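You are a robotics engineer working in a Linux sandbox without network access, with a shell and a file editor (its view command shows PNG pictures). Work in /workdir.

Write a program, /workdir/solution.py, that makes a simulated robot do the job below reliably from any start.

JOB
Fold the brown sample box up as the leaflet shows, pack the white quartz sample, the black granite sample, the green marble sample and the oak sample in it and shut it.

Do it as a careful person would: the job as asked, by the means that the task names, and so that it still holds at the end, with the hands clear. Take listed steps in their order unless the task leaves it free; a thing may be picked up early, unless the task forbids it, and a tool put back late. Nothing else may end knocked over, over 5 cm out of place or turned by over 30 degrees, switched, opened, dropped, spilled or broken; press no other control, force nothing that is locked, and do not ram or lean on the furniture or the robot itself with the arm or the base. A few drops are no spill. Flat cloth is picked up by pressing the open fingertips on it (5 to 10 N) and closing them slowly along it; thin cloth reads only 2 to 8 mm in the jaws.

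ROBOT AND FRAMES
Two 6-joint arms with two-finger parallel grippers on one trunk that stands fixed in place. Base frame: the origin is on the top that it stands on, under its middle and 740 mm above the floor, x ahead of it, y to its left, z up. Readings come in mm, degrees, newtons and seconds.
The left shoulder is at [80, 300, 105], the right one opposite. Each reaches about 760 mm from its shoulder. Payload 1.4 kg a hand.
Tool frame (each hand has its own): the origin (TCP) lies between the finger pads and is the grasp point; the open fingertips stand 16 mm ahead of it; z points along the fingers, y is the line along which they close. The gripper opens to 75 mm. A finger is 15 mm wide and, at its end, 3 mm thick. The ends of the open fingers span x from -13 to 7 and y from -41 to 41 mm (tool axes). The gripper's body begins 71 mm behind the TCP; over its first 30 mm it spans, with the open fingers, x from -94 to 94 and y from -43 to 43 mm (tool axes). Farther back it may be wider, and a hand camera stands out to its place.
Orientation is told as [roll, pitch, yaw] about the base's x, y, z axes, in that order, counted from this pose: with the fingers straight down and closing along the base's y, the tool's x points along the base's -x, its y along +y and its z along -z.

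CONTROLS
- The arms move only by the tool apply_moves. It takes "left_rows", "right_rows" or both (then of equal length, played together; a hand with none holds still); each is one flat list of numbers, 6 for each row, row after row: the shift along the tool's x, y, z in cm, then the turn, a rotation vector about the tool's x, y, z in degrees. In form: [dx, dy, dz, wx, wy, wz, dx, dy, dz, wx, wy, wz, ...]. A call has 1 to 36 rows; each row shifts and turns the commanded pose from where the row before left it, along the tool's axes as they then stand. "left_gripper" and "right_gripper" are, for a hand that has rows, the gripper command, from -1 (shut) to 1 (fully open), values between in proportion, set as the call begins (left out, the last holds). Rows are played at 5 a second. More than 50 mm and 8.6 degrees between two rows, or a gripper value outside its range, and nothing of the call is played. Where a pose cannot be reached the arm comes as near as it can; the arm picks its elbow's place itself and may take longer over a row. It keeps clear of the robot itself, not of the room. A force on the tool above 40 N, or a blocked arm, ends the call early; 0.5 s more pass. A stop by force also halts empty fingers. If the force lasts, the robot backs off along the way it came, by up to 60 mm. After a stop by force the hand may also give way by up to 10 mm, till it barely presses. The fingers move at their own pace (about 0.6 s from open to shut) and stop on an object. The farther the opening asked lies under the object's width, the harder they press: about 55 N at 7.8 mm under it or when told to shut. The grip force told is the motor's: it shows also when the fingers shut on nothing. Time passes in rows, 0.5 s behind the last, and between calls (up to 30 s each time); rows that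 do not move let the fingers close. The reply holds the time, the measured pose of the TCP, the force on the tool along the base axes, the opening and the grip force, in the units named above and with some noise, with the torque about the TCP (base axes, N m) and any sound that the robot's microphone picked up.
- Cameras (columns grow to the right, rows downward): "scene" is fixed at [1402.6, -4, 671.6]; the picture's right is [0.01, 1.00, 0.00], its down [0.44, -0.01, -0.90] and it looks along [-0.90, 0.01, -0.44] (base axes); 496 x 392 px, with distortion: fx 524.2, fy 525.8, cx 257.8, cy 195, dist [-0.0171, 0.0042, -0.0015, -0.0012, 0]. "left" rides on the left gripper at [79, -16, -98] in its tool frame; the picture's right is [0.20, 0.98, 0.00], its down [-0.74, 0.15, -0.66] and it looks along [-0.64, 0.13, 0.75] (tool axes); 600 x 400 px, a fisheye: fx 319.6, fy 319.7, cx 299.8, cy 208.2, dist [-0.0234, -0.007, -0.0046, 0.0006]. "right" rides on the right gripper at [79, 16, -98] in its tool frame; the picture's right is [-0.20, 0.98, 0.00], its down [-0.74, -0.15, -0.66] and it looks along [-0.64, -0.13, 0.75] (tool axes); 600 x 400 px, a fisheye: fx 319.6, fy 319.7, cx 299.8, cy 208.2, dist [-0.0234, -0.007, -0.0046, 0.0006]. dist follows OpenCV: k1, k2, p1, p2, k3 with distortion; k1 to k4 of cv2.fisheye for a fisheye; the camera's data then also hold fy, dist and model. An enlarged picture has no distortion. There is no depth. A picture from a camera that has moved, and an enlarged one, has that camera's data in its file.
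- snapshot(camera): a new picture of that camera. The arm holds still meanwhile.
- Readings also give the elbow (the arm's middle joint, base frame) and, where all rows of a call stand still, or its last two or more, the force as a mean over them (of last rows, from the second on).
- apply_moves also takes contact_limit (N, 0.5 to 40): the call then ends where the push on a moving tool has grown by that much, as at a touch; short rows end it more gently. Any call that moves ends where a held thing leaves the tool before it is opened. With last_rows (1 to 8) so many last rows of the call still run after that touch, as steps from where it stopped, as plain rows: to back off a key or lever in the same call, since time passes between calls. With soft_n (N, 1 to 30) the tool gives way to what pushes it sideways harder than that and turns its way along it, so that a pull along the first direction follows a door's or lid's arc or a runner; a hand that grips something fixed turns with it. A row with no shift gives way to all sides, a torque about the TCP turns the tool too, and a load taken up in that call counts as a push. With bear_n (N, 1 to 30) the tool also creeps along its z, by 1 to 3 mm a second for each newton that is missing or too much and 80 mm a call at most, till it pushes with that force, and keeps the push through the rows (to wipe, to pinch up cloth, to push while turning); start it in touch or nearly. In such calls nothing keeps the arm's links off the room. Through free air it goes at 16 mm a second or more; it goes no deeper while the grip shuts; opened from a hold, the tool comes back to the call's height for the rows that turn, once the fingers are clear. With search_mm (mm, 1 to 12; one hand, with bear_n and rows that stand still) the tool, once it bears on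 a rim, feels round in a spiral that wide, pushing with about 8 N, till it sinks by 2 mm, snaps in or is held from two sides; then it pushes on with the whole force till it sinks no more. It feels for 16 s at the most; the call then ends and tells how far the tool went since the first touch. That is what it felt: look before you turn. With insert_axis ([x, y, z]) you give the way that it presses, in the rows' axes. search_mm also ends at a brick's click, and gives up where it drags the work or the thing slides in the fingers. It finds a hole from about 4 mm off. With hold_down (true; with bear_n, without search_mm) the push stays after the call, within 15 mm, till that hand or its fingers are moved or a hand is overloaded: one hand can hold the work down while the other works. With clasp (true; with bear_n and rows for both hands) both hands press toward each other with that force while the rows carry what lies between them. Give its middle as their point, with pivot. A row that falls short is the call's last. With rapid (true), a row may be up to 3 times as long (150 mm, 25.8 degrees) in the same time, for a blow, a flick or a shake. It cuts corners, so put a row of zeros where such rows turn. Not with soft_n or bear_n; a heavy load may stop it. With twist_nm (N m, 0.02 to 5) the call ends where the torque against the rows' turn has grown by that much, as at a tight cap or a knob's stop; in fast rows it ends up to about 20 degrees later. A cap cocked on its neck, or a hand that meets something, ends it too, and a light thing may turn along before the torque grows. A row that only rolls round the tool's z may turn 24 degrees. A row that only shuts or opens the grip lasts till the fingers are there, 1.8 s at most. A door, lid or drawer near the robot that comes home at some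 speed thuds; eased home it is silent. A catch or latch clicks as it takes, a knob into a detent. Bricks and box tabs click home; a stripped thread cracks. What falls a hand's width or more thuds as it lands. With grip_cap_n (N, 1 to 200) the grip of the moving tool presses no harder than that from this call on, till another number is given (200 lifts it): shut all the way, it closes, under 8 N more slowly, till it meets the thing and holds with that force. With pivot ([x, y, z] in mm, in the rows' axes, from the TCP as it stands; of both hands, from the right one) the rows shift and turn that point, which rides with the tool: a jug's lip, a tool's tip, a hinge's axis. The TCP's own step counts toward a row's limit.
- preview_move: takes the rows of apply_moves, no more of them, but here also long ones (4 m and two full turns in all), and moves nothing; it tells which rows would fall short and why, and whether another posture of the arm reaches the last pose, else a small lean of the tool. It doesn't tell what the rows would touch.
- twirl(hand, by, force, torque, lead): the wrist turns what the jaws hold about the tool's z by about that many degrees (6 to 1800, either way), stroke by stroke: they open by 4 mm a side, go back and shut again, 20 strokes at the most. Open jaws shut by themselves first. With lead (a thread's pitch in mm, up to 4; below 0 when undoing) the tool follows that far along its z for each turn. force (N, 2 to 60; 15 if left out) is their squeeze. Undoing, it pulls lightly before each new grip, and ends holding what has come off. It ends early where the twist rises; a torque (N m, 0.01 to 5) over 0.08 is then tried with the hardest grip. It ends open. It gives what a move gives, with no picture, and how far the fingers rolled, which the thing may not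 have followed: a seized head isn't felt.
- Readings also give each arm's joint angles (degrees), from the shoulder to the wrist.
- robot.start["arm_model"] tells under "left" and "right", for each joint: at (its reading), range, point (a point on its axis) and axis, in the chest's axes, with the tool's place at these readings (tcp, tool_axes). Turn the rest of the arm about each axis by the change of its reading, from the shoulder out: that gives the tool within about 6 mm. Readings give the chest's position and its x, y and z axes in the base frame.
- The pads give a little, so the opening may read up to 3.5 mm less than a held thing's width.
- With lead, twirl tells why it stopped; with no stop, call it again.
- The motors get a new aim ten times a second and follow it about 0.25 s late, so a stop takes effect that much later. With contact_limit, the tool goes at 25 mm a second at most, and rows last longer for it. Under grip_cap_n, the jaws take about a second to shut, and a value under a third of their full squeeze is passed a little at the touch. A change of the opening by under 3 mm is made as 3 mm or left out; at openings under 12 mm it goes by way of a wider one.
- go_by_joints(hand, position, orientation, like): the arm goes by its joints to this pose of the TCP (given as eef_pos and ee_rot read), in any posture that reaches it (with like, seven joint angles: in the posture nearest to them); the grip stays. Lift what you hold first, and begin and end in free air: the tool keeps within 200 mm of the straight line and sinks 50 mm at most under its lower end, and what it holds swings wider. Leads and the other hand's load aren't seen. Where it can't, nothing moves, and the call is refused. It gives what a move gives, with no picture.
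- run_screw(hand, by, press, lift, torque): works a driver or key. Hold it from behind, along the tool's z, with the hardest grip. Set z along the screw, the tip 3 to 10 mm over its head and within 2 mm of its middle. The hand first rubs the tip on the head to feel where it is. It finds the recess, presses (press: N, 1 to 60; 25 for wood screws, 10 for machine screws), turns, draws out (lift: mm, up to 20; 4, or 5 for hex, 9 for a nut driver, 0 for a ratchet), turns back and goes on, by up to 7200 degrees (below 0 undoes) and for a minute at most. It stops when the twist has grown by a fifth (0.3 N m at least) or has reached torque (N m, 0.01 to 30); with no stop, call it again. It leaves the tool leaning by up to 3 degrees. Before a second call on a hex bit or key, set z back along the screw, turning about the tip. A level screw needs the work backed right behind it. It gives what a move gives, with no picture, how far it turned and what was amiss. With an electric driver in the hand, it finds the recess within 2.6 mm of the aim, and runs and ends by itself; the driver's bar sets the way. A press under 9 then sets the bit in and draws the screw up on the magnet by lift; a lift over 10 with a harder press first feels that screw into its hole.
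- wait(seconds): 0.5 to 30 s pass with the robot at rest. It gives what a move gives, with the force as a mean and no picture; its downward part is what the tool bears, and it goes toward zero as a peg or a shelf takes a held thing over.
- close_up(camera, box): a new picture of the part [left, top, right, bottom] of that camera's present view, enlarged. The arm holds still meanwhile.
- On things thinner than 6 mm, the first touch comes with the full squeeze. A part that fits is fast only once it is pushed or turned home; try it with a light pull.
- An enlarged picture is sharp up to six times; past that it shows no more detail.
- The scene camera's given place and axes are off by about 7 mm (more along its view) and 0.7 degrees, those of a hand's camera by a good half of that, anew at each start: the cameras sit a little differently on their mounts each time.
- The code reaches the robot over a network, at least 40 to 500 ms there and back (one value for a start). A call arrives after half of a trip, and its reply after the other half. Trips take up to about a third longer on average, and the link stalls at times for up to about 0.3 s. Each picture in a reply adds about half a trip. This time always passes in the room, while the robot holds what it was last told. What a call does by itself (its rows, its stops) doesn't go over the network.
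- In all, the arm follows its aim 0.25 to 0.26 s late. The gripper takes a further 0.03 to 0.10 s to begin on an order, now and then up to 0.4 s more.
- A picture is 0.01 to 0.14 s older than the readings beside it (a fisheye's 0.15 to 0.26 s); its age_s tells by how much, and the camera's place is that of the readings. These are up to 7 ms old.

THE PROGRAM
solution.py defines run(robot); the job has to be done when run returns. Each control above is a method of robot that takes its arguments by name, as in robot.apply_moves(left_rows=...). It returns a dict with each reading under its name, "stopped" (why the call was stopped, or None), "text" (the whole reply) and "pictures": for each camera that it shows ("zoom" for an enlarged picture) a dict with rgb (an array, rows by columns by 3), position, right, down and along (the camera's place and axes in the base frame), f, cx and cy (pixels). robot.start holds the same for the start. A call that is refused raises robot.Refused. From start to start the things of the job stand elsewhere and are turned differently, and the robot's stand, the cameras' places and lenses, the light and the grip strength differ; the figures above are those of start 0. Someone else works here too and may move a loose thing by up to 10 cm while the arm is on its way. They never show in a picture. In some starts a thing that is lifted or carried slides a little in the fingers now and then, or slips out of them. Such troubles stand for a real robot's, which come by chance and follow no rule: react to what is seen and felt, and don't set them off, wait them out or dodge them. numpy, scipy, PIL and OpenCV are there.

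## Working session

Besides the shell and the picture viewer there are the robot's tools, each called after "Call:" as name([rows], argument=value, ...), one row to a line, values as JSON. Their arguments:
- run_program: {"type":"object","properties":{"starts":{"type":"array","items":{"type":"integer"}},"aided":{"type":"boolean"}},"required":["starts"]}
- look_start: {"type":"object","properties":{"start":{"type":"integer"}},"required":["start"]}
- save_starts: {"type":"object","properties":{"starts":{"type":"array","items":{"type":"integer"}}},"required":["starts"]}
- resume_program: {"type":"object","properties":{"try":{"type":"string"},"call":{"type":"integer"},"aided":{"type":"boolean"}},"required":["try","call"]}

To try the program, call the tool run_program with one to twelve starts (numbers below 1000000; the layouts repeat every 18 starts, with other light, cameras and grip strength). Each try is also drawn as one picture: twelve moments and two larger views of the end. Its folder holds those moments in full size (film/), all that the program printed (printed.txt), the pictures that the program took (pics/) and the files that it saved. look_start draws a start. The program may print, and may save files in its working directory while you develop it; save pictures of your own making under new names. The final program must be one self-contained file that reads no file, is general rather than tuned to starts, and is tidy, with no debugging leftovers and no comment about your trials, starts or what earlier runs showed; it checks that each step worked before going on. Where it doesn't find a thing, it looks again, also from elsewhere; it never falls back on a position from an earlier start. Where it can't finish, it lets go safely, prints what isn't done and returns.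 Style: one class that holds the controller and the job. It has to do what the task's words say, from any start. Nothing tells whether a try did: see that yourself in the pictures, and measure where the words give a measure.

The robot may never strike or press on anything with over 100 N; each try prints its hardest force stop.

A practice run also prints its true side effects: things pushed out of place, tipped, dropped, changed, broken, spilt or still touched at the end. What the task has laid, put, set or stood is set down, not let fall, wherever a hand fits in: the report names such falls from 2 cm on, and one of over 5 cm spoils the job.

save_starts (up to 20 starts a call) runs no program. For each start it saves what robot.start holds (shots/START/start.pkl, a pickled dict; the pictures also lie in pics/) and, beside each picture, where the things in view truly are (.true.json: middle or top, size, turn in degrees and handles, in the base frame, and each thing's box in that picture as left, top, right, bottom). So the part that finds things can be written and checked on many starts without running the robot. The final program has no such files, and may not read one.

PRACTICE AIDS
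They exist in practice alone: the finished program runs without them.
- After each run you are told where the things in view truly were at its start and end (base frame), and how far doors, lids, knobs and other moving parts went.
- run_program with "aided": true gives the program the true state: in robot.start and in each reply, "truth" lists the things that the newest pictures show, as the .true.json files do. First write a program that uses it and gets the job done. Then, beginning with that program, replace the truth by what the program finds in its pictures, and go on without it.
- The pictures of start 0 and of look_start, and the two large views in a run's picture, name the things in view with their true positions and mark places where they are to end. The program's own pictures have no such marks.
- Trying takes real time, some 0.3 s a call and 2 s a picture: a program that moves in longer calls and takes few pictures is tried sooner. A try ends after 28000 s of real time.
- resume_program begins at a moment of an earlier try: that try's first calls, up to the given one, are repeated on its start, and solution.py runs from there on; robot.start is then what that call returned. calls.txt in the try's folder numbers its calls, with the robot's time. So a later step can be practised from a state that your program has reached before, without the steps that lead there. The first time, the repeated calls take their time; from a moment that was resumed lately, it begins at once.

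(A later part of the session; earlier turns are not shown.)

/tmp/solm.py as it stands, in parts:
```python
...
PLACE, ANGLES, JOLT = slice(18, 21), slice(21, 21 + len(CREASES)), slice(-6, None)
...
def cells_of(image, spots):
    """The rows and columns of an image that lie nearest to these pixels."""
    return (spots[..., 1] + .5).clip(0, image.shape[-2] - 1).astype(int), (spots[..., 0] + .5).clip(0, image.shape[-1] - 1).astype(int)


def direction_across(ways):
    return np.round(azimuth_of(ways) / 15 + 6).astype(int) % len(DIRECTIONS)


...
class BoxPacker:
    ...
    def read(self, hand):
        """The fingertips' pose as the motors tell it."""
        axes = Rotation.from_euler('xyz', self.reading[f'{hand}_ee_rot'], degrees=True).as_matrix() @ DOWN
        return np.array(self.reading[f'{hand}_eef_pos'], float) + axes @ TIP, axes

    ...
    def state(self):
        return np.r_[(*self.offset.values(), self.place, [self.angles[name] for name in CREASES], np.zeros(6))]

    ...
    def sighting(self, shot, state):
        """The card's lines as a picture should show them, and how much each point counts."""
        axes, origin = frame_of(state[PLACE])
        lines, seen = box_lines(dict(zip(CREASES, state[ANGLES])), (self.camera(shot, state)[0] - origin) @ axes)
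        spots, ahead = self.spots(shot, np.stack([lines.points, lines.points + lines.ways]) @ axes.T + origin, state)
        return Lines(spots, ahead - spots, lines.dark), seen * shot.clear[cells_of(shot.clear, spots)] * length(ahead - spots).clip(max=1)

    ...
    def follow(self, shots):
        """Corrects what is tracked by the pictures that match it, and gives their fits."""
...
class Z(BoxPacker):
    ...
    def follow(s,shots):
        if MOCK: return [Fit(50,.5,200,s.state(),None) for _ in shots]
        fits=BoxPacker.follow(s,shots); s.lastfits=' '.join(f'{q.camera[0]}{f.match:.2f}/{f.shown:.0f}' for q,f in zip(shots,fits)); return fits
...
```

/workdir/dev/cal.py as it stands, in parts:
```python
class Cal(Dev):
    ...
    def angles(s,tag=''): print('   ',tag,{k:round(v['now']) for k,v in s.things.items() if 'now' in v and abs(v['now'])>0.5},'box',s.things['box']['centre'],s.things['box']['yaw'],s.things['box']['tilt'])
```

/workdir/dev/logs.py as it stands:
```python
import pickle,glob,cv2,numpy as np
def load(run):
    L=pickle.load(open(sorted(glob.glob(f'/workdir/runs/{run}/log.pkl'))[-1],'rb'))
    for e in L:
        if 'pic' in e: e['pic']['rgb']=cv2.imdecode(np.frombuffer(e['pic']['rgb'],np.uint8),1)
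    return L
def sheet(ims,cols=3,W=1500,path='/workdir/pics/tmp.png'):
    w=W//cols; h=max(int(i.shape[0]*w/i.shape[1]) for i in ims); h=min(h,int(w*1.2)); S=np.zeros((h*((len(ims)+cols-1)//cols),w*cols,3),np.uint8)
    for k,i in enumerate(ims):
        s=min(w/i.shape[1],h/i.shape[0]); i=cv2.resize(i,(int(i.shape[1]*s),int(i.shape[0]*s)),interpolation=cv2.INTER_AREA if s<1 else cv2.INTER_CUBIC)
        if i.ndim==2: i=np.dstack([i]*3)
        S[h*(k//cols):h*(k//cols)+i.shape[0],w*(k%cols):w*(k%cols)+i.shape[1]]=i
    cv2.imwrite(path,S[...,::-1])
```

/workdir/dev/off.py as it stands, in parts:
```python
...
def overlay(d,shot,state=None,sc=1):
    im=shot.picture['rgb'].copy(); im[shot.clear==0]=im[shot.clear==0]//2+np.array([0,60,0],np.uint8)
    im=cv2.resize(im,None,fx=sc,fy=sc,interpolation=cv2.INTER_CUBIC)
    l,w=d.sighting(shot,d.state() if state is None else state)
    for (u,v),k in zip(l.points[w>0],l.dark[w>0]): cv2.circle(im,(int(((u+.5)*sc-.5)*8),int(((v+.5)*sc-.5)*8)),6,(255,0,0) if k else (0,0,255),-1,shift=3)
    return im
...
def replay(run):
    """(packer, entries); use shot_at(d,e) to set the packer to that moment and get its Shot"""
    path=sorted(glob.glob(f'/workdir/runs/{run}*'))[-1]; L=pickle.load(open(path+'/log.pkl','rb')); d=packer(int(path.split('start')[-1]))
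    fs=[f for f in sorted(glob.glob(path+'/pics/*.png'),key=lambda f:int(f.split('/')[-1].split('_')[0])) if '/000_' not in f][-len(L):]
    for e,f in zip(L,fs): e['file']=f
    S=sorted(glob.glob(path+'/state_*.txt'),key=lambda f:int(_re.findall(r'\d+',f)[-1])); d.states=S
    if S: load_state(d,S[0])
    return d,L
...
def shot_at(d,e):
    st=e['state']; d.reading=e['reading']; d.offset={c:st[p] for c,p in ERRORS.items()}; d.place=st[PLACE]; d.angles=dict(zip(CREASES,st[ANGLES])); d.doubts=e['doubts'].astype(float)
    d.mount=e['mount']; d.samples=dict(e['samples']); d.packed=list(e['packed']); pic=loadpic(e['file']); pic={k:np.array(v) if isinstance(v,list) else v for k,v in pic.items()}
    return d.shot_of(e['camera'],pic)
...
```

```bash
cd /workdir && cat src/c_pictures.py dev/z.py dev/e44.py dev/zm.py dev/off.py
```

```text
# ------------------------------------------------------------------------------------ pictures

# A picture with its camera's name and joint angles, the camera's place and axes as seen from the fingertips,
# its edge maps, sharp and softened, and which of its pixels are clear of the robot.
Shot = namedtuple('Shot', 'camera picture joints eye axes edges soft clear')
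# Points on straight lines: their ways along them, and whether the line is a dark one or a step in colour.
Lines = namedtuple('Lines', 'points ways dark')
Fit = namedtuple('Fit', 'score match shown state certainty')
# A thing of a sample's size: how clearly it shows, its place, and its share of each sample's colour.
Block = namedtuple('Block', 'merit place shares')
DIRECTIONS = np.arange(0, 180, 15)
GOOD_MATCH = {'scene': .38, 'left': .24, 'right': .24}
MATCH = .2                                                    # the least share of its lines that a picture of the box shows
FINGER = np.array([(14, -4, 4), (14, 7, 4), (-12, -4, 4), (14, -4, -70), (14, 28, -62), (-95, -4, -62), (-95, 15, -62)])

# What is tracked, as one vector: the errors of both arms' joints and of the scene camera, the box's place,
# its creases' angles, and an error of the camera that holds for one picture only.
ERRORS = {'left': slice(0, 6), 'right': slice(6, 12), 'scene': slice(12, 18)}
PLACE, ANGLES, JOLT = slice(18, 21), slice(21, 21 + len(CREASES)), slice(-6, None)
FIRST_DOUBTS = np.r_[[1.5, 1, 1, 1.5, 2, 2.5] * 2, 7, 7, 7, .7, .7, .7, 15, 15, 4, [.3] * len(CREASES), .7, .7, .7, .3, .3, .3]


def pixels(picture, rays):
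    """Where rays, given along the camera's right, down and view, meet its picture."""
    x, y, z = np.moveaxis(rays, -1, 0)
    scale = 1 / np.maximum(z, 1)
    if picture.get('model') == 'fisheye':
        off = np.hypot(x, y) + 1e-9
        angle = np.minimum(np.arctan2(off, z), 1.4)
        scale = angle * np.polyval([*picture['dist'][::-1], 1], angle ** 2) / off
    return np.stack([picture['cx'] + picture['f'] * scale * x, picture['cy'] + picture.get('fy', picture['f']) * scale * y], -1)


def cells_of(image, spots):
    """The rows and columns of an image that lie nearest to these pixels."""
    return (spots[..., 1] + .5).clip(0, image.shape[-2] - 1).astype(int), (spots[..., 0] + .5).clip(0, image.shape[-1] - 1).astype(int)


def direction_across(ways):
    return np.round(azimuth_of(ways) / 15 + 6).astype(int) % len(DIRECTIONS)


def edge_maps(rgb):
    """How strongly [kind, direction, row, column] a picture shows a step in colour (0) and a dark line (1)."""
    red, green, blue = np.log(np.moveaxis(rgb, -1, 0) + np.float32(12))
    tones = np.dstack([(red + green + blue) / 3, 1.25 * (red - blue), 4 * (green - .7 * red - .3 * blue)])
    y, x = np.mgrid[-9:10, -9:10]
    maps = np.zeros((2, len(DIRECTIONS), *red.shape), np.uint8)
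    for index, (c, s) in enumerate(zip(*cos_sin(DIRECTIONS))):
        off, fade = x * c + y * s, np.exp(-(y * c - x * s) ** 2 / 24.5)
        step, bell = off * np.exp(-off ** 2 / 2.4) * fade, np.exp(-off ** 2 / 6.5) * fade
        line = bell * (off ** 2 - np.average(off ** 2, weights=bell))
        strength = np.stack([length(cv2.filter2D(tones, -1, step / abs(step).sum())) / .045,
                             cv2.filter2D(tones[..., 0], -1, line / abs(line).sum()).clip(0) / .0175])
        maps[:, index] = 255 * (strength / (strength + 1)) ** 2
    return maps


def tints(picture):
    """For each pixel, on a log scale: its brightness, its red over blue and its red over green."""
    red, green, blue = np.log(np.moveaxis(cv2.GaussianBlur(picture['rgb'], (0, 0), 1.5), -1, 0) + np.float32(12))
    return np.stack([(red + green + blue) / 3, red - blue, red - green])


def sample_colours(bright, yellow, red):
    """Which pixels have the colour of each sample, in the order of SLOTS."""
    return np.array([(bright > 5.05) & (abs(yellow) < .33), bright < 4.15,
                     (red < .05) & (yellow > .1) & (bright < 5.35), (yellow > .75) & (bright > 4.4)])


def merged(blocks):
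    """Joins what several pictures show of the same blocks. Polished stone can glare white, so white counts least."""
    groups = []
    for block in sorted(blocks, key=lambda block: -block.merit):
        near = [group for group in groups if length((group[0].place - block.place)[:2]) < SAMPLE - 5]
        if not near:
            groups.append([block])
        elif length((near[0][0].place - block.place)[:2]) < SAMPLE / 2:
            near[0].append(block)
    shares = [np.array([block.shares for block in group]) for group in groups]
    return [Block(sum(block.merit for block in group), group[0].place, np.r_[part[:, 0].min(), part[:, 1:].max(0)])
            for group, part in zip(groups, shares)]


def looks_like(shares, name, packed):
    """Whether a block with these shares of each colour can be this sample."""
    shares = {other: share for other, share in zip(SLOTS, shares) if other not in packed}
    return max(shares.values()) <= max(shares[name], .2)


def woody(warmth, yellow, red):
    """Which pixels show wood or card, by their warmth against that of the best lit wood."""
    return ((warmth > -.22) | (yellow > .62) & (warmth > -.6)) & (red < .45)


def softened(maps, reach, around):
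    """Edge maps that forgive a miss of `reach` cells, less what the grain shows in the cells around."""
    disc = cv2.getStructuringElement(cv2.MORPH_ELLIPSE, (2 * reach + 1,) * 2)
    soft = np.array([[cv2.GaussianBlur(cv2.dilate(part, disc), (0, 0), reach) for part in kind] for kind in maps], np.float32) / 255
    return soft - ndimage.uniform_filter(soft, (1, 1, around, around)) - .02


def along_outline(corners, step):
    """Points spread along an outline's longer sides, and their ways."""
    corners = np.array([(x, y, 0.) for x, y in corners])
    for start, way in zip(corners, np.roll(corners, -1, 0) - corners):
        count = round(length(way) / step)
        for part in (np.arange(count) + .5) / max(count, 1):
            yield start + part * way, way / length(way)


def flat_lines():
    """The edges, creases and slots of the flat blank on both of its faces, and the panel that each point is on."""
    def on_crease(point, name):
        return name != 'floor' and abs((point[:2] - PANELS[name].crease) @ PANELS[name].outward[:2]) < .1

    rows = [((sign * x, -69.3, CARD), EX, True, 0) for sign in NAME for x in (31, 42, 53)]
    for index, (name, panel) in enumerate(PANELS.items()):
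        for point, way in along_outline(panel.outline, 9):
            if not any(on_crease(point, child) for child in CREASES if PANELS[child].parent == name):
                rows += [(point + height * UP, way, on_crease(point, name), index) for height in (0, CARD)]
    *lines, owners = map(np.array, zip(*rows))
    return Lines(*lines), owners


FLAT_LINES, OWNERS = flat_lines()
BOUNDS = np.array([(np.min(panel.outline, 0), np.max(panel.outline, 0)) for panel in PANELS.values()])


def box_lines(angles, eye):
    """The card's lines in the box's frame, and which of them an eye sees there."""
    axes, shifts = map(np.array, zip(*folded(angles).values()))
    points, ways = dot(axes[OWNERS], FLAT_LINES.points[:, None]) + shifts[OWNERS], dot(axes[OWNERS], FLAT_LINES.ways[:, None])
    flat = np.array([0] + [angles[name] for name in CREASES])[OWNERS] < 25
    lines = Lines(points, ways, FLAT_LINES.dark & flat)
    if eye is None:
        return lines, None
    starts, ends = (points - shifts[:, None]) @ axes, (eye - shifts[:, None]) @ axes
    share = (CARD / 2 - starts[..., 2]) / (ends - starts + 1e-9)[..., 2]
    met = (starts + share[..., None] * (ends - starts))[..., :2]
    hidden = (share > 0) & (share < 1) & (met > BOUNDS[:, :1] - .1).all(-1) & (met < BOUNDS[:, 1:] + .1).all(-1)
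    return lines, ~hidden.any(0)


def mount_error(shots, jaws):
    """The shift of a hand's camera that puts the open fingertips where these pictures show them."""
    shot, grey = shots[0], np.max([shot.picture['rgb'] for shot in shots], 0).mean(-1)

    def spots(points, shift=ZERO):
        return pixels(shot.picture, (points - shot.eye - shift) @ shot.axes)

    tips, shown = np.array([(10, side * (jaws / 2 + 1.5), .5) for side in (-1, 1)]), []
    for tip in tips:
        patch = tip + np.arange(-36, 26, .25)[:, None, None] * UP + np.arange(-18, 18, .25)[:, None] * EY
        view = ndimage.gaussian_filter(ndimage.map_coordinates(grey, spots(patch).T[::-1], order=1).T, 1)
        finger, behind = np.percentile(view[:20], 8), np.median(view[-40:])
        labels = ndimage.label(view < (finger + behind) / 2)[0]
        part = labels == np.bincount(labels[:5].ravel(), labels[:5].ravel() > 0).argmax()
        end = np.flatnonzero(part.sum(1) >= 6).max(initial=0)
        if behind < 1.7 * finger or not 40 < end < len(view) - 8 or part[end - 12].sum() > 40:
            return None
        shown.append(spots(patch[end, part[end - 5]].mean(0)))
    return optimize.least_squares(lambda shift: np.r_[(spots(tips, shift) - shown).ravel() / .6, shift / 3], ZERO).x


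def sample_lines():
    corners = mirrored([(SAMPLE / 2, -SAMPLE / 2), (SAMPLE / 2, SAMPLE / 2)])
    rows = [(point + (TRAY_FLOOR + height) * UP, way, False) for point, way in along_outline(corners, 9) for height in (0, SAMPLE_HEIGHT)]
    return Lines(*map(np.array, zip(*rows)))


def square_grid(middle, count, cell):
    steps = cell * np.arange(-count, count + 1)
    return np.stack(np.meshgrid(middle[0] + steps, middle[1] + steps, 0., indexing='ij'), -1)[:, :, 0]


def peaks_of(merits, places, count, spacing):
    """The indices of the highest merits whose places lie well apart."""
    merits, peaks = merits.copy(), []
    for _ in range(count):
        peaks.append(np.unravel_index(merits.argmax(), merits.shape))
        merits[spacing(places, places[peaks[-1]]) < 1] = -np.inf
    return peaks


def viewpoints(hand, target, distances):
    """Aims from which a hand's camera shows a point above its fingers."""
    axes = np.array([tool(heading, lean, azimuth_of(FOOT[hand] - target)) for heading in range(0, 360, 30) for lean in (0, 15, 30)])
    return stacked([Aim(target - turn @ [82 - .34 * far, -16 * SIDE[hand], .94 * far - 114], turn, 75.) for turn in axes for far in distances])

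# ---- development only
import pickle,zlib,base64,time,traceback,os
STATE=None; OVERRIDE=True; VERBOSE=True; STOP_AT=None; TRIES=2; MOVES=6; MOCK=False; FRESH=False; STAY=False; SET={}; STEPS=99
np.set_printoptions(precision=1,suppress=True,linewidth=220)
def AB(k): return ''.join(w[0] for w in k.split()).upper() if k not in('lid','lid flap') else k[-4:].strip()
def FM(v): return ','.join(f'{x:.0f}' for x in v)
class Z(BoxPacker):
    def __init__(s,robot):
        BoxPacker.__init__(s,robot); s.things={}; s.ncall=0; s.log=[]; s.tag='start'; s.fresh={}; s.resumed=False; s.shown={}
        if STATE:
            st=pickle.loads(zlib.decompress(base64.b64decode(STATE))); s.__dict__.update(st); s.resumed=True; s.ncall=NCALL; s.fresh={}
            s.aim={h:Aim(*a) for h,a in s.aim.items()}; s.lenses={k:Shot(*v) for k,v in s.lenses.items()}
            for k in ('to_thing','to_tall','to_void'): setattr(s,k,getattr(s,k).astype(float))
        s.truth(robot.start); s.cpu=time.process_time()
    def say(s,*a): print(f"[{s.ncall} {s.reading['time_s']:.0f}s]",*a)
    def truth(s,r):
        t=r.get('truth')
        for x in (t['things'] if isinstance(t, dict) else t or []):
            k=x['name'].replace('brown sample box', '').strip() or 'box'; s.things[k]=x; s.fresh[k]=s.ncall
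    def call(s,control,**k):
        r=BoxPacker.call(s,control,**k); s.ncall+=1; s.truth(r)
        if r.get('stopped'): s.say('STOPPED',r['stopped'])
        if 'short by' in r['text']: s.say([l for l in r['text'].split('\n') if 'short' in l])
        for l in r['text'].split('\n'):
            if l.startswith('heard'): s.say(l)
        if r.get('pictures'):
            s.log.append(dict(n=s.ncall,tag=s.tag,camera=k['camera'],reading={k:v for k,v in s.reading.items() if k not in('pictures','truth','text')},things=dict(s.things),fresh=dict(s.fresh),
                 state=s.state(),doubts=s.doubts.astype(np.float32),mount=dict(s.mount),samples=dict(s.samples),packed=list(s.packed)))
        return r
    def true_place(s):
        b=s.things.get('box'); return np.array([*b['centre'][:2],b['yaw']],float) if b else s.place
    def true_angles(s): return {k:s.things[k]['now'] if k in s.things else s.angles[k] for k in CREASES}
    def follow(s,shots):
        if MOCK: return [Fit(50,.5,200,s.state(),None) for _ in shots]
        fits=BoxPacker.follow(s,shots); s.lastfits=' '.join(f'{q.camera[0]}{f.match:.2f}/{f.shown:.0f}' for q,f in zip(shots,fits)); return fits
    def compare(s,tag,creases=CREASES):
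        if 'box' not in s.things: return s.say(tag,FM(s.place),getattr(s,'lastfits',''),*[f'{AB(k)} {s.angles[k]:.0f}' for k in creases if creases is not CREASES])
        if MOCK: return
        B,o=frame_of(s.place); e=shift_to(s.place,s.true_place()); T=s.true_angles(); bad=[k for k in CREASES if abs(T[k]-s.angles[k])>10]
        s.say(tag,'at',FM(s.true_place()),'err',FM(e),getattr(s,'lastfits',''),*[f"{AB(k)} {s.angles[k]:.0f}/{T[k]:.0f}" for k in CREASES if k in bad or creases is not CREASES and k in creases])
        if OVERRIDE and s.fresh.get('box',-9)>=s.ncall-3:
            if length(e*[1,1,2])>22: s.say('OVERRIDE place'); s.place=s.true_place(); s.doubt(PLACE,(4,4,2))
            if tag=='inspect':
                if [k for k in bad if k in creases]: s.say('OVERRIDE angles')
                s.angles={**s.angles,**{k:T[k] for k in bad}}
    def track(s,shots): BoxPacker.track(s,shots); s.compare('track')
    def measure(s,creases,shots):
        if MOCK: return True
        r=BoxPacker.measure(s,creases,shots); s.say('measure',r,len(shots),s.lastfits,*[f'{AB(k)} {s.angles[k]:.0f}' for k in creases]); return r
    def inspect(s,creases):
        s.tag='after '+s.tag.replace('after ',''); BoxPacker.inspect(s,creases); s.compare('inspect',creases)
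    def get_ready(s):
        if s.resumed and FRESH:
            s.sent={h:s.read(h) for h in HANDS}; s.aim={h:Aim(*s.pose(h),s.jaws(h)) for h in HANDS}
            for h in HANDS: s.resync(h)
            s.snap('scene'); s.place=s.true_place(); s.angles=s.true_angles(); s.doubt(PLACE,(5,5,2)); s.inspect([])
        if s.resumed: s.tries=Counter(); s.__dict__.update(SET); return
        BoxPacker.get_ready(s); s.compare('found'); s.say('mount',*s.mount.values(),'offs',*s.offset.values())
        s.say(*[f"{k} {FM(v)}"+(f" e{FM(v[:2]-s.things[k+' sample']['centre'][:2])}" if k+' sample' in s.things else '') for k,v in s.samples.items()])
    def find_place(s,plans,*a):
        t=time.process_time(); g=BoxPacker.find_place(s,plans,*a); s.say('goal',g[0] is not None and FM(g[0]),f'{g[1]:.0f} {time.process_time()-t:.0f}s'); return g
    def make_room(s,group):
        if not STAY: return BoxPacker.make_room(s,group)
        return max((s.rehearse(step,s.angles) for step in group),key=lambda p:s.choose(p,s.place).room)
    def carry_out(s,plan):
        c=s.choose(plan,s.place); s.tag=plan.step.words; s.moves=getattr(s,'moves',0)+1
        if s.moves>MOVES: raise SystemExit
        s.say('DO',plan.step.words,FM(plan.step.script.args[0][-1]) if 'move' in s.tag else '',c.hand,c.style,f'room {c.room:.0f}',f'hold {FM(c.hold.tip[-1])} z{FM(100*c.hold.axes[-1][:,2])} up{FM(100*c.hold.axes[-1][2,:2])}' if c.hold else '')
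        BoxPacker.carry_out(s,plan)
    def work(s,*a,**k):
        BoxPacker.work(s,*a,**k)
        if s.rehearsal is None and VERBOSE and not MOCK: s.rep()
    def rep(s):
        B,o=frame_of(s.place); h=s.worker; T=s.true_angles() if 'box' in s.things else {}
        ch={k:v for k,v in T.items() if abs(v-s.shown.get(k,0))>2}; s.shown.update(ch); e=shift_to(s.true_place(),s.place); e[:2]=(e*[1,1,0]@B)[:2]
        s.say('  ',f"{FM((s.pose(h)[0]-o)@B)} e{FM((s.pose(h)[0]-s.aim[h].tip)@B)} F{FM(s.felt(h)@B)} op{s.jaws(h):.0f}",f"H{FM(s.felt(OTHER[h])@B)}" if s.holding else '','|',*[f'{AB(k)}={v:.0f}' for k,v in ch.items()],'| box',FM(e))
    def save(s):
        d={k:v for k,v in s.__dict__.items() if k not in('robot','reading','log','cpu','tries','known_rooms')}
        d['aim']={h:tuple(a) for h,a in s.aim.items()}; d['lenses']={k:tuple(v._replace(edges=None,soft=None,picture={a:b for a,b in v.picture.items() if a!='rgb'})) for k,v in s.lenses.items()}
        for k in ('to_thing','to_tall','to_void'): d[k]=d[k].round().astype(np.int16)
        d['holding']=None
        open(f'state_{s.ncall}.txt','w').write(base64.b64encode(zlib.compress(pickle.dumps(d))).decode()); pickle.dump(s.log,open('log.pkl','wb'))
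    def attempt(s,group):
        s.save(); s.say('STEP',group[0].words,len(group),f'cpu {time.process_time()-s.cpu:.0f}')
        if STOP_AT and STOP_AT in group[0].words or sum(s.tries.values())>=STEPS: raise SystemExit
        s.moves=0
        if max(s.tries[q.words] for q in group)>=TRIES: raise SystemExit
        BoxPacker.attempt(s,group)
def run(robot):
    import sys; out=sys.stdout
    if not MOCK: sys.stdout=open('log.txt','w',buffering=1)
    d=Z(robot)
    try: d.run()
    except SystemExit: pass
    except Exception: traceback.print_exc(file=__import__('sys').stdout)
    d.save(); d.say('END',f'cpu {time.process_time()-d.cpu:.0f}')
    sys.stdout=out; print('END',dict(d.tries) if len(str(d.tries))<90 else [(k,v) for k,v in d.tries.items() if v>1],d.tag)
def _play(s,poses):
    before={h:inverse(h,*s.read(h)) for h in poses}; sent={h:inverse(h,*s.sent[h]) for h in poses}
    try: BoxPacker.play(s,poses)
    except RuntimeError as t:
        m=re.search(r'row (\d+) \((\w+) hand\): the arm was blocked',str(t))
        if m and m[2] in poses:
            h,k=m[2],int(m[1]); now=inverse(h,*s.read(h)); s.say('BLOCK before',before[h],'err',sent[h]-before[h],'after',now-before[h],'force',s.reading[h+'_wrist_force'],'of',len(poses[h]))
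            for i in range(max(0,k-3),min(k+1,len(poses[h]))): s.say('  row',i+1,inverse(h,*poses[h][i])-now,round(length(poses[h][i][0]-s.read(h)[0])))
        raise
Z.play=_play
TRIES=3; MOVES=9
# mock overrides: truth instead of pictures
import sys; sys.path.insert(0,'/workdir/dev')
def _ready(s):
    g={}; exec(open('/workdir/dev/off.py').read(),g); n=s.robot.n
    r=g['ready'](n); s.map_table=lambda shots: s.__dict__.update({k:getattr(r,k) for k in ('to_thing','to_tall','to_void','tray','place','samples')}); s.meets_push=lambda: True
    s.find_box=lambda shots: None; s.find_samples=lambda *a: []; s.tray_middle=lambda: 0
    s.blocks_in=lambda shot,mid,reach: [Block(9,min(s.samples.values(),key=lambda p:length((p-mid)[:2])),np.zeros(4))]
    s.save=lambda: None
    BoxPacker.get_ready(s); s.jaws=lambda h: 45 if "pack" in s.tag and s.reading[h+"_opening"]<1 else s.reading[h+"_opening"]
Z.get_ready=_ready
# offline: load src, truth maps
import sys,glob,pickle,time; sys.path.insert(0,'/workdir/dev')
from util import truth as _truth
exec(compile(''.join(open(f).read() for f in sorted(glob.glob('/workdir/src/[a-x]_*.py'))),'src','exec'))
np.set_printoptions(precision=1,suppress=True,linewidth=200)
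class R0:
    class Refused(Exception): pass
def packer(n):
    r=R0(); r.start=pickle.load(open(f'/workdir/shots/{n%18}/start.pkl','rb')); d=BoxPacker(r); d.rehearsal=None; d.angles={k:0. for k in CREASES}; return d
def rect(t,size=None):
    B,o=frame_of([*t['centre'][:2],t['yaw']]); p=(CELLS-o)@B; s=size or t['size']; return (abs(p[...,0])<s[0]/2)&(abs(p[...,1])<s[1]/2)
def truth_map(d,n,free=False):
    T=_truth(n); b=T['brown sample box']; d.place=np.array([*b['centre'][:2],b['yaw']]); d.T=T
    c=TRAYS.get(n)
    if 'blue sample tray' not in T: T['blue sample tray']=dict(centre=c[:2],yaw=c[2],size=(180,200))
    t=T['blue sample tray']; B,o=frame_of([*t['centre'][:2],t['yaw']])
    d.samples={k:np.array([*(o+B@p)[:2],t['yaw']+y]) for k,p,y in (('white quartz',(-39,48,0),-4),('black granite',(40,-48,0),-4),('green marble',(40,48,0),4),('oak',(-39,-48,0),-3))}
    tall=rect(T['box leaflet']) if n in(5,13) else CELLS[...,0]>9999
    thing=tall|rect(T['blue sample tray']) if not free else CELLS[...,0]>9999
    void=(CELLS@toward(-50)>410) if n not in(5,13) and not free else CELLS[...,0]<-90
    d.to_tall,d.to_thing,d.to_void=distances_to(tall&(not free)),distances_to(thing),distances_to(void)
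def plans(d,steps):
    out=[]; a=dict(d.angles)
    for s in steps:
        out.append(d.rehearse(s,a)); a={**a,**{k:v[0] for k,v in s.result.items()}}
    return out,a
TRAYS={3:(492,-5,45),2:(425,118,-127),4:(511,129,-11),6:(354,201,-172),7:(387,206,148),8:(462,63,143)}
from logs import load,sheet
def shots_of(d,L):
    out=[]
    for e in L:
        d.reading=e['reading']; out.append(d.shot_of(e['tag'].split()[-1],e['pic']))
    return out
def overlay(d,shot,state=None,sc=1):
    im=shot.picture['rgb'].copy(); im[shot.clear==0]=im[shot.clear==0]//2+np.array([0,60,0],np.uint8)
    im=cv2.resize(im,None,fx=sc,fy=sc,interpolation=cv2.INTER_CUBIC)
    l,w=d.sighting(shot,d.state() if state is None else state)
    for (u,v),k in zip(l.points[w>0],l.dark[w>0]): cv2.circle(im,(int(((u+.5)*sc-.5)*8),int(((v+.5)*sc-.5)*8)),6,(255,0,0) if k else (0,0,255),-1,shift=3)
    return im
def cal(d,L,S):
    b=L[0]['things']['box']; tp=np.array([*b['centre'][:2],b['yaw']],float)
    for h in HANDS:
        m=mount_error([s for s in S if s.camera==h],75.2); d.mount[h]=ZERO if m is None else m
    d.place=tp
    for k in [5,8,6,9,0,7,10,3,4]:
        if k<len(S):
            f=d.aligned(S[k])
            if f.match>.2: d.take_in(f)
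def mapim(d):
    im=np.full((*d.to_thing.shape,3),200,np.uint8); im[d.to_void<0]=40; im[d.to_thing<0]=(230,160,60); im[d.to_tall<0]=(220,40,40); im[d.tray]=(40,80,220)
    im=cv2.resize(im,None,fx=4,fy=4,interpolation=cv2.INTER_NEAREST)
    def px(p): return (int((p[1]+805)*.4),int((p[0]+305)*.4))
    B,o=frame_of(d.place)
    for p in card_points(d.angles)[1]@B.T+o: cv2.circle(im,px(p),1,(0,0,0),-1)
    for k,t in d.TT.items():
        if k in('box leaflet','blue sample tray') and 'size' in t:
            B,o=frame_of([*t['centre'][:2],t.get('yaw',0)]); cv2.polylines(im,[np.array([px(o+B@[a*t['size'][0]/2,b*t['size'][1]/2,0]) for a,b in((1,1),(1,-1),(-1,-1),(-1,1))])],True,(0,160,0),2)
    return im[::-1,::-1]
import base64,zlib,re as _re
from util import loadpic
def replay(run):
    """(packer, entries); use shot_at(d,e) to set the packer to that moment and get its Shot"""
    path=sorted(glob.glob(f'/workdir/runs/{run}*'))[-1]; L=pickle.load(open(path+'/log.pkl','rb')); d=packer(int(path.split('start')[-1]))
    fs=[f for f in sorted(glob.glob(path+'/pics/*.png'),key=lambda f:int(f.split('/')[-1].split('_')[0])) if '/000_' not in f][-len(L):]
    for e,f in zip(L,fs): e['file']=f
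    S=sorted(glob.glob(path+'/state_*.txt'),key=lambda f:int(_re.findall(r'\d+',f)[-1])); d.states=S
    if S: load_state(d,S[0])
    return d,L
def load_state(d,f):
    d.__dict__.update(pickle.loads(zlib.decompress(base64.b64decode(open(f).read())))); d.aim={h:Aim(*a) for h,a in d.aim.items()}; d.lenses={k:Shot(*v) for k,v in d.lenses.items()}
    for k in ('to_thing','to_tall','to_void'): setattr(d,k,getattr(d,k).astype(float))
def shot_at(d,e):
    st=e['state']; d.reading=e['reading']; d.offset={c:st[p] for c,p in ERRORS.items()}; d.place=st[PLACE]; d.angles=dict(zip(CREASES,st[ANGLES])); d.doubts=e['doubts'].astype(float)
    d.mount=e['mount']; d.samples=dict(e['samples']); d.packed=list(e['packed']); pic=loadpic(e['file']); pic={k:np.array(v) if isinstance(v,list) else v for k,v in pic.items()}
    return d.shot_of(e['camera'],pic)
def ready(n):
    """packer with the real maps of layout n"""
    d=packer(n); load_state(d,sorted(glob.glob(f'/workdir/runs/09[78]_start{54+n}/state_*.txt'))[-1]); d.TT=_truth(n)
    d.__dict__.update(pickle.load(open(f'/workdir/dev/map{n}.pkl','rb'))); return d
```

```bash
cd /workdir && cat dev/sum.py dev/msum.py dev/res.sh; python3 dev/sum.py 103 | cut -c1-260 | head -90
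```

```text
# sum.py RUN [v]: compact story of each try
import sys,glob,re
for r in sorted(glob.glob(f'/workdir/runs/{sys.argv[1]}*'),key=lambda r:int(r.split('start')[-1])):
    out=[]; L=open(r+'/log.txt').read().split('\n')
    for l in L:
        m=re.match(r'\[(\d+) (\d+)s\] (.*)',l)
        if not m:
            if l.strip(): out.append('\n   !! '+l[:150]+'\n  ')
            continue
        n,t,b=m.groups()
        if b.startswith('DO'):
            w=re.match(r'DO (.*?) ([-\d,]*) (left|right) (\(.*?\)) room (-?\d+)',b)
            if not w: out.append(b); continue
            s=w[1].replace('fold the ','').replace('the ','').replace('left','L').replace('right','R').replace(' sample','').replace('move box','mv')
            out.append(f'| {n}:{s} {w[2]}{w[3][0]}{w[5]}')
        elif b.startswith('inspect'):
            e=re.search(r'err (\S+)',b); a=re.findall(r'([A-Za-z]+) (-?\d+)/(-?\d+)',b) if e else re.findall(r' ([A-Za-z]+) (-?\d+)()',b)
            out+= [f'{k}{x}'+(f'/{y}' if y and abs(int(x)-int(y))>3 else '') for k,x,y in a]
            if e and max(abs(int(v)) for v in e[1].split(','))>8: out.append('err'+e[1])
        elif re.match(r'OVERRIDE|STOPPED|heard|END|\[',b): out.append('<'+b[:60]+(f' {t}s' if 'END' in b else '')+'>')
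    print(r.split('/')[-1],' '.join(out),'\n')
import sys,glob,re
for n in (sys.argv[1:] or range(18)):
    out=[]
    for l in open(f'/tmp/mk/{n}.txt'):
        w=re.search(r'DO (.*?) ([-\d,]*) (left|right) (\(.*?\)) room (-?\d+)',l)
        if w: out.append((f'[{w[2]}]' if w[2] else ''.join(x[0] for x in w[1].replace('the ','').split()))+w[3][0]+w[5])
        elif 'goal' in l: g=l.split('goal')[1].split(); out.append(f'G{g[0]}/{g[1]}')
        elif l.startswith('Trying'): out.append('!'+l.split(': ')[1][:14])
        elif re.search(r'END cpu',l): out.append(l.split('] ')[1].strip())
        elif 'Error' in l: out.append(l.strip()[:100])
    print(n,' '.join(out))
#!/bin/bash
# res.sh RUNGLOB STATECALL[:CALL] files...
cd /workdir/dev; run=$(ls -d ../runs/$1* | tail -1); n=${2%%:*}; c=${2##*:}; shift; shift
cat ../src/[a-x]_*.py z.py "$@" > ../solution.py; echo "NCALL=$c" >> ../solution.py; echo "STATE='$(cat $run/state_$n.txt)'" >> ../solution.py; python3 -m py_compile ../solution.py; basename $run
103_start0 | 29:R side up l21 RS78 | 51:mv 260,0,30l40 | 63:L side up r25 LS78 | 85:L front ear in r25 LFE93 | 100:mv 260,0,80l40 | 112:L back ear in r21 LBE93 | 127:mv 200,20,60l40 | 139:mv 180,20,60l40 | 151:R front ear in l16 RFE93 | 166:mv 180,-40,40l40 | 
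   !! Trying to lock the front wall: stopped in row 2 (right hand): the force on the tool passed its limit at 40 N (the readings are from after the stop); t
   FW54 WT66/46 IW0/28 LS81 LFE90 RS81 RFE90 <OVERRIDE angles> | 293:lock front wall r18 <STOPPED stopped in row 3 (right hand): the held thing left t> <STOPPED stopped in row 3 (right hand): the held thing left t> <heard: click, click> | 334:mv 320,20,120l21 
   !! Trying to fold the back wall up: no hand can move the box.
   
   !! Trying to fold the back wall up: no hand can move the box.
   
   !! Trying to fold the back wall up: no hand can move the box.
   <END cpu 187 972s> 

103_start2 | 29:L side up r32 LS81 err13,0,-1 | 52:R side up l23 RS78/6 err11,0,-0 <OVERRIDE angles> | 70:R side up l23 RS78 err11,-1,-0 | 88:R front ear in l26 RFE90 err11,-1,-0 | 103:L front ear in r24 LFE93 err10,0,1 | 118:mv 220,-100,170l40 | 130:mv 200,-6
   !! Trying to fold the left back ear in: no hand can move the box.
   | 149:L back ear in r16 LBE93 | 164:mv 260,-40,-140r40 err9,2,1 | 176:mv 300,-60,-140l40 err9,2,1 | 188:R back ear in r23 RBE93 err9,2,1 | 203:crease wall top l31 WT51 | 225:front wall up l37 FW42 WT42 LS78 RS81 | 248:lock front wall l19 <STOPPED stopped in
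   !! Trying to shut the lid: the box has been moved.
   <OVERRIDE place> BW93/9 lid105/44 flap49/65 <OVERRIDE angles> 
   !! Trying to fold the lid up: no hand can move the box.
   | 623:lid up r17 BW33/21 lid27/46 <OVERRIDE angles> <END cpu 327 1443s> 

103_start4 | 29:L side up r32 LS33 | 51:L side up r32 LS78 | 69:R side up l21 RS75/79 | 91:mv 340,-40,60l40 | 103:L front ear in r35 LFE90 | 118:L back ear in r17 LBE90 | 133:mv 240,-80,20l40 | 145:R front ear in r11 RFE93 | 160:mv 220,-200,-20r40 
   !! Trying to fold the right back ear in: no hand can move the box.
   
   !! Trying to fold the right back ear in: no hand can move the box.
   
   !! Trying to fold the right back ear in: no hand can move the box.
   <END cpu 123 460s> 

103_start10 | 29:L side up r32 LS78 | 52:R side up r13 <['right hand out of reach, approached as far as the arm can:> 
   !! Trying to fold the right side up: a move fell short.
   RS0 | 66:mv 260,-140,140r40 | 78:R side up l28 RS78 | 104:R front ear in l19 RFE93 | 119:L front ear in r10 LFE93 | 134:mv 220,-80,-140r40 | 146:mv 220,-80,-120l40 | 158:R back ear in r17 RBE90 | 173:mv 220,-80,-160l40 | 185:L back ear in r18 LBE90 | 200:cr
```

```bash
cd /workdir && grep -n "^\[\(5[2-9]\|6[0-9]\|70\) " runs/103_start2/log.txt | cut -c1-200; echo; awk -F'[][ ]' '$2>=440' runs/103_start2/log.txt | grep -v "^\[[0-9]* [0-9]*s\]    " | cut -c1-220 | head -90
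```

```text
19:[52 137s] track at 233,-144,136 err 12,1,-1 s0.57/280 r0.42/266
20:[52 137s] measure True 2 s0.57/280 r0.42/266 LS 81
21:[52 137s] inspect at 233,-144,136 err 13,0,-1 s0.57/280 r0.42/266 LS 81/78
22:[52 137s] STEP fold the right side up 1 cpu 30
23:[52 137s] DO fold the right side up  left (1, -45) room 23 hold -25,-40,2 z62,-0,-79 up-44,44
24:[55 143s] track at 233,-144,136 err 14,-1,-0 s0.57/279 r0.40/174
25:[58 154s] track at 233,-144,136 err 12,1,0 l0.41/186
26:[59 155s]    137,-47,64 e0,-2,-1 F0,0,1 op0 H2,1,-15 | LS=74 | box 8,9,-0
27:[60 157s]    136,-45,1 e-1,0,6 F-0,-0,-3 op0 H2,1,-15 | | box 8,9,-0
28:[61 159s]    123,-46,2 e-1,-1,0 F-7,0,-2 op0 H6,1,-15 | | box 8,9,-0
29:[62 161s]    118,-46,21 e1,-1,-5 F-8,1,3 op0 H6,1,-15 | RS=23 | box 8,9,-0
30:[63 163s]    61,-37,43 e-42,8,7 F0,-0,1 op0 H5,1,-15 | RS=6 | box 8,9,-0
31:[64 166s]    23,-38,36 e-28,7,5 F-0,-0,-0 op0 H4,1,-15 | | box 8,9,-0
32:[66 176s]    109,-46,81 e3,-1,-0 F-0,0,0 op0 H2,1,-15 | | box 8,9,-0
33:[70 185s] track at 233,-144,136 err 12,0,-0 s0.47/297 r0.37/335 RS 77/6
34:[70 185s] measure True 2 s0.48/296 r0.38/334 RS 78
35:[70 185s] inspect at 233,-144,136 err 11,0,-0 s0.48/296 r0.38/334 RS 78/6
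36:[70 185s] OVERRIDE angles
37:[70 185s] STEP fold the right side up 1 cpu 36
38:[70 185s] DO fold the right side up  left (1, -45) room 23 hold -25,-40,2 z62,-0,-79 up-44,44

Trying to fold the left back ear in: no hand can move the box.
[442 1010s] track at 178,100,-162 err 7,-1,1 r0.47/153
[454 1038s] track at 178,99,-162 err 7,-1,0 s0.54/240 r0.57/277
[454 1038s] measure True 2 s0.54/240 r0.57/277 flap 69 BW 15
[454 1038s] inspect at 178,99,-162 err 7,-1,0 s0.54/240 r0.57/277 BW 15/15 flap 69/67
[454 1038s] STEP set the left wing 2 cpu 233
[454 1038s] DO set the left wing  right (90, 0) room 31 hold 40,112,2 z0,21,-98 up-15,15
[457 1047s] track at 178,99,-162 err 7,-1,0 s0.54/226 l0.52/162
[461 1055s] track at 178,98,-162 err 56,-124,0 r0.15/84 s0.25/95
[461 1055s] OVERRIDE place
[471 1077s] track at 178,99,-163 err 7,-1,1 s0.56/242 l0.50/287
[471 1077s] measure True 2 s0.56/242 l0.51/285 LLW 96 BW 12
[471 1077s] inspect at 178,99,-163 err 7,-1,1 s0.56/242 l0.51/285 BW 12/12 LLW 96/98
[471 1077s] STEP set the right wing 1 cpu 243
[471 1077s] goal 220,100,-160 26 3s
[471 1077s] DO move the box 220,100,-160 right (-90, 1, 20) room 13 
[474 1092s] track at 178,99,-163 err 7,-1,1 s0.58/237 r0.53/240
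[483 1106s] track at 212,97,-161 err 7,-1,1 s0.48/276 r0.53/335
[483 1106s] measure True 2 s0.49/277 r0.53/335
[483 1106s] inspect at 212,97,-161 err 7,-1,1 s0.49/277 r0.53/335
[483 1106s] DO set the right wing  right (270, 15) room 37 hold -40,112,2 z31,31,-90 up-31,-31
[486 1112s] track at 212,97,-161 err 7,-1,1 s0.47/287 l0.52/149
[490 1122s] track at 212,96,-161 err 25,-6,-16 r0.17/152 s0.34/88
[490 1122s] OVERRIDE place
[500 1145s] track at 211,97,-161 err 7,-1,1 s0.58/306 r0.55/280
[500 1145s] measure True 2 s0.58/306 r0.56/280 RLW 102 BW 9
[500 1145s] inspect at 211,97,-161 err 7,-1,1 s0.58/306 r0.56/280 BW 9/11 RLW 102/97
[500 1145s] STEP pack the white quartz sample 1 cpu 262
[500 1145s] DO pack the white quartz sample  left (90, 12) room 17 
[508 1163s] track at 211,97,-161 err 7,-1,1 s0.55/283 l0.47/164
[515 1175s] track at 211,97,-161 err 7,-1,1 s0.58/280 r0.55/334
[515 1175s] measure True 2 s0.58/280 r0.55/334
[515 1175s] inspect at 211,97,-161 err 7,-1,1 s0.58/280 r0.55/334
[515 1175s] STEP pack the black granite sample 1 cpu 267
[515 1175s] DO pack the black granite sample  left (90, 0) room 40 
[527 1203s] track at 211,97,-161 err 7,-1,1 s0.57/267 l0.46/123
[534 1215s] track at 211,97,-161 err 7,-1,1 s0.59/280 r0.56/331
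[534 1215s] measure True 2 s0.59/280 r0.57/331
[534 1215s] inspect at 211,97,-161 err 7,-1,1 s0.59/280 r0.57/331
[534 1215s] STEP pack the green marble sample 1 cpu 274
[534 1215s] DO pack the green marble sample  left (0, 0) room 34 
[542 1235s] track at 211,97,-161 err 7,-1,1 s0.57/284 l0.52/247
[549 1249s] track at 211,97,-161 err 7,-1,1 s0.58/280 r0.56/334
[549 1249s] measure True 2 s0.58/280 r0.56/334
[549 1249s] inspect at 211,97,-161 err 7,-1,1 s0.58/280 r0.56/334
[549 1249s] STEP pack the oak sample 1 cpu 280
[549 1249s] DO pack the oak sample  left (90, 0) room 40 
[557 1264s] track at 211,97,-161 err 7,-1,1 s0.55/293 l0.46/153
[564 1276s] track at 211,97,-161 err 7,-1,1 s0.60/280 r0.57/334
[564 1276s] measure True 2 s0.60/280 r0.57/335
[564 1276s] inspect at 211,97,-161 err 7,-1,1 s0.60/280 r0.57/335
[564 1276s] STEP fold the lid up 1 cpu 285
[564 1276s] DO fold the lid up  right (180,) room 20 hold 0,-73,50 z44,44,-79 up44,-44
[567 1282s] track at 211,97,-161 err 7,-1,1 s0.58/291 l0.49/255
[570 1289s] track at 211,97,-161 err 7,-1,1 r0.57/185
[579 1310s] track at 211,97,-160 err 7,-3,-1 s0.48/225 l0.49/291
[579 1310s] measure True 2 s0.48/225 l0.51/293 BW 45 lid 24
[579 1310s] inspect at 211,97,-160 err 7,-3,-1 s0.48/225 l0.51/293 BW 45/45 lid 24/24
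[579 1310s] STEP shut the lid 1 cpu 290
[579 1310s] DO shut the lid  left (180, -120, -30) room 20 hold 0,-21,87 z-0,-42,-91 up0,42
[582 1317s] track at 211,97,-160 err 7,-2,-1 s0.49/177 r0.54/96
[586 1327s] track at 211,97,-160 err 3,7,92 l0.29/72 s0.25/110
[586 1327s] OVERRIDE place
[596 1343s] track at 211,87,-164 err 5,2,2 s0.26/161 r0.09/69 s0.34/109 BW 88/64 lid 93/58 flap 90/49
[596 1343s] measure True 2 s0.33/229 r0.32/232 BW 30 lid 93
[596 1343s] inspect at 211,87,-164 err 5,2,1 s0.33/229 r0.32/232 BW 30/64 lid 93/58 flap 90/49
[596 1343s] OVERRIDE angles
[596 1343s] STEP shut the lid 1 cpu 303
[596 1343s] DO shut the lid  left (180, -120, -30) room 23 hold 0,-21,87 z-0,-42,-91 up0,42
[599 1352s] track at 211,87,-164 err 5,2,1 s0.40/182 r0.42/129
[602 1361s] track at 197,152,-166 err 19,-63,3 l0.26/93 BW 90/65 lid 70/60 LBE 91/103 RBE 93/103
[602 1361s] OVERRIDE place
Trying to shut the lid: the box has been moved.
[612 1373s] track at 194,162,-167 err 17,-13,177 s0.25/172 r0.18/190 s0.22/119 BW 86/32 flap 49/81
[612 1373s] OVERRIDE place
[612 1373s] measure False 2 s0.28/106 r0.27/143 BW 30 lid 126
[614 1384s] measure False 3 s0.32/154 r0.30/184 r0.35/180 BW 78 lid 132
[616 1393s] measure False 4 s0.30/215 r0.32/185 r0.40/189 l0.38/132 BW 93 lid 105
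[616 1393s] inspect at 193,161,-168 err 8,4,3 s0.30/215 r0.32/185 r0.40/189 l0.38/132 BW 93/9 lid 105/44 flap 49/65
[616 1393s] OVERRIDE angles
[616 1393s] STEP fold the lid up 1 cpu 316
[616 1393s] goal 200,100,-170 16 2s
Trying to fold the lid up: no hand can move the box.
[623 1409s] track at 193,161,-168 err 7,2,1 s0.48/180 r0.60/289
[623 1409s] measure True 2 s0.48/179 r0.60/289
[623 1409s] inspect at 193,161,-168 err 7,2,1 s0.48/179 r0.60/289
[623 1409s] STEP fold the lid up 1 cpu 321
[623 1409s] DO fold the lid up  right (180,) room 17 hold 0,-73,50 z31,31,-90 up44,0
[626 1415s] track at 193,161,-168 err 7,1,1 s0.46/189 l0.36/174
[629 1423s] track at 193,160,-168 err 7,2,1 r0.57/92
```

```bash
cd /workdir && cat > /tmp/a1.py <<'E'
exec(open('/workdir/dev/off.py').read())
d,L=replay('103_start2')
ims=[]
for e in L:
    if e['n'] in (69,70,68,67): print(e['n'],e['camera'],e['tag'])
es=[e for e in L if 67<=e['n']<=70]
shots=[shot_at(d,e) for e in es]
f=d.follow(shots); print([round(x.match,2) for x in f], d.angles['right side'])
jolts=[x.state[JOLT] for x in f]
for shot,jolt in zip(shots,jolts):
    sc=[]
    for a in np.arange(-9,140,6.):
        d.angles['right side']=a
        lines,weights=d.sighting(shot,np.r_[d.state()[:-6],jolt])
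        sc.append(shot.soft[(1*lines.dark,direction_across(lines.ways),*cells_of(shot.clear,lines.points))]@weights)
    print(shot.camera,np.array(sc))
d.angles['right side']=78
sheet([overlay(d,s,sc=1.5) for s in shots],2) if 0 else None
ims=[overlay(d,s,sc=1.5) for s in shots]
h=max(i.shape[0] for i in ims); im=np.hstack([np.pad(i,((0,h-i.shape[0]),(0,0),(0,0))) for i in ims]); cv2.imwrite('/workdir/pics/tmp.png',im[...,::-1])
E
OMP_NUM_THREADS=1 python3 /tmp/a1.py
```

```text
69 right after fold the right side up
70 scene after fold the right side up
[np.float64(0.4), np.float64(0.43)] 77.98689181701151
right [71.4 72.5 73.4 74.2 73.3 70.9 66.5 65.3 65.  65.5 65.5 62.5 60.  61.  77.8 67.6 51.3 52.  56.2 57.9 56.8 55.6 57.8 58.  57.1]
scene [69.2 72.5 76.4 76.3 72.8 72.  69.8 69.6 69.7 69.6 69.5 67.4 67.5 66.8 66.9 67.5 68.4 67.1 65.4 65.4 69.1 67.8 63.7 60.  59.8]
```

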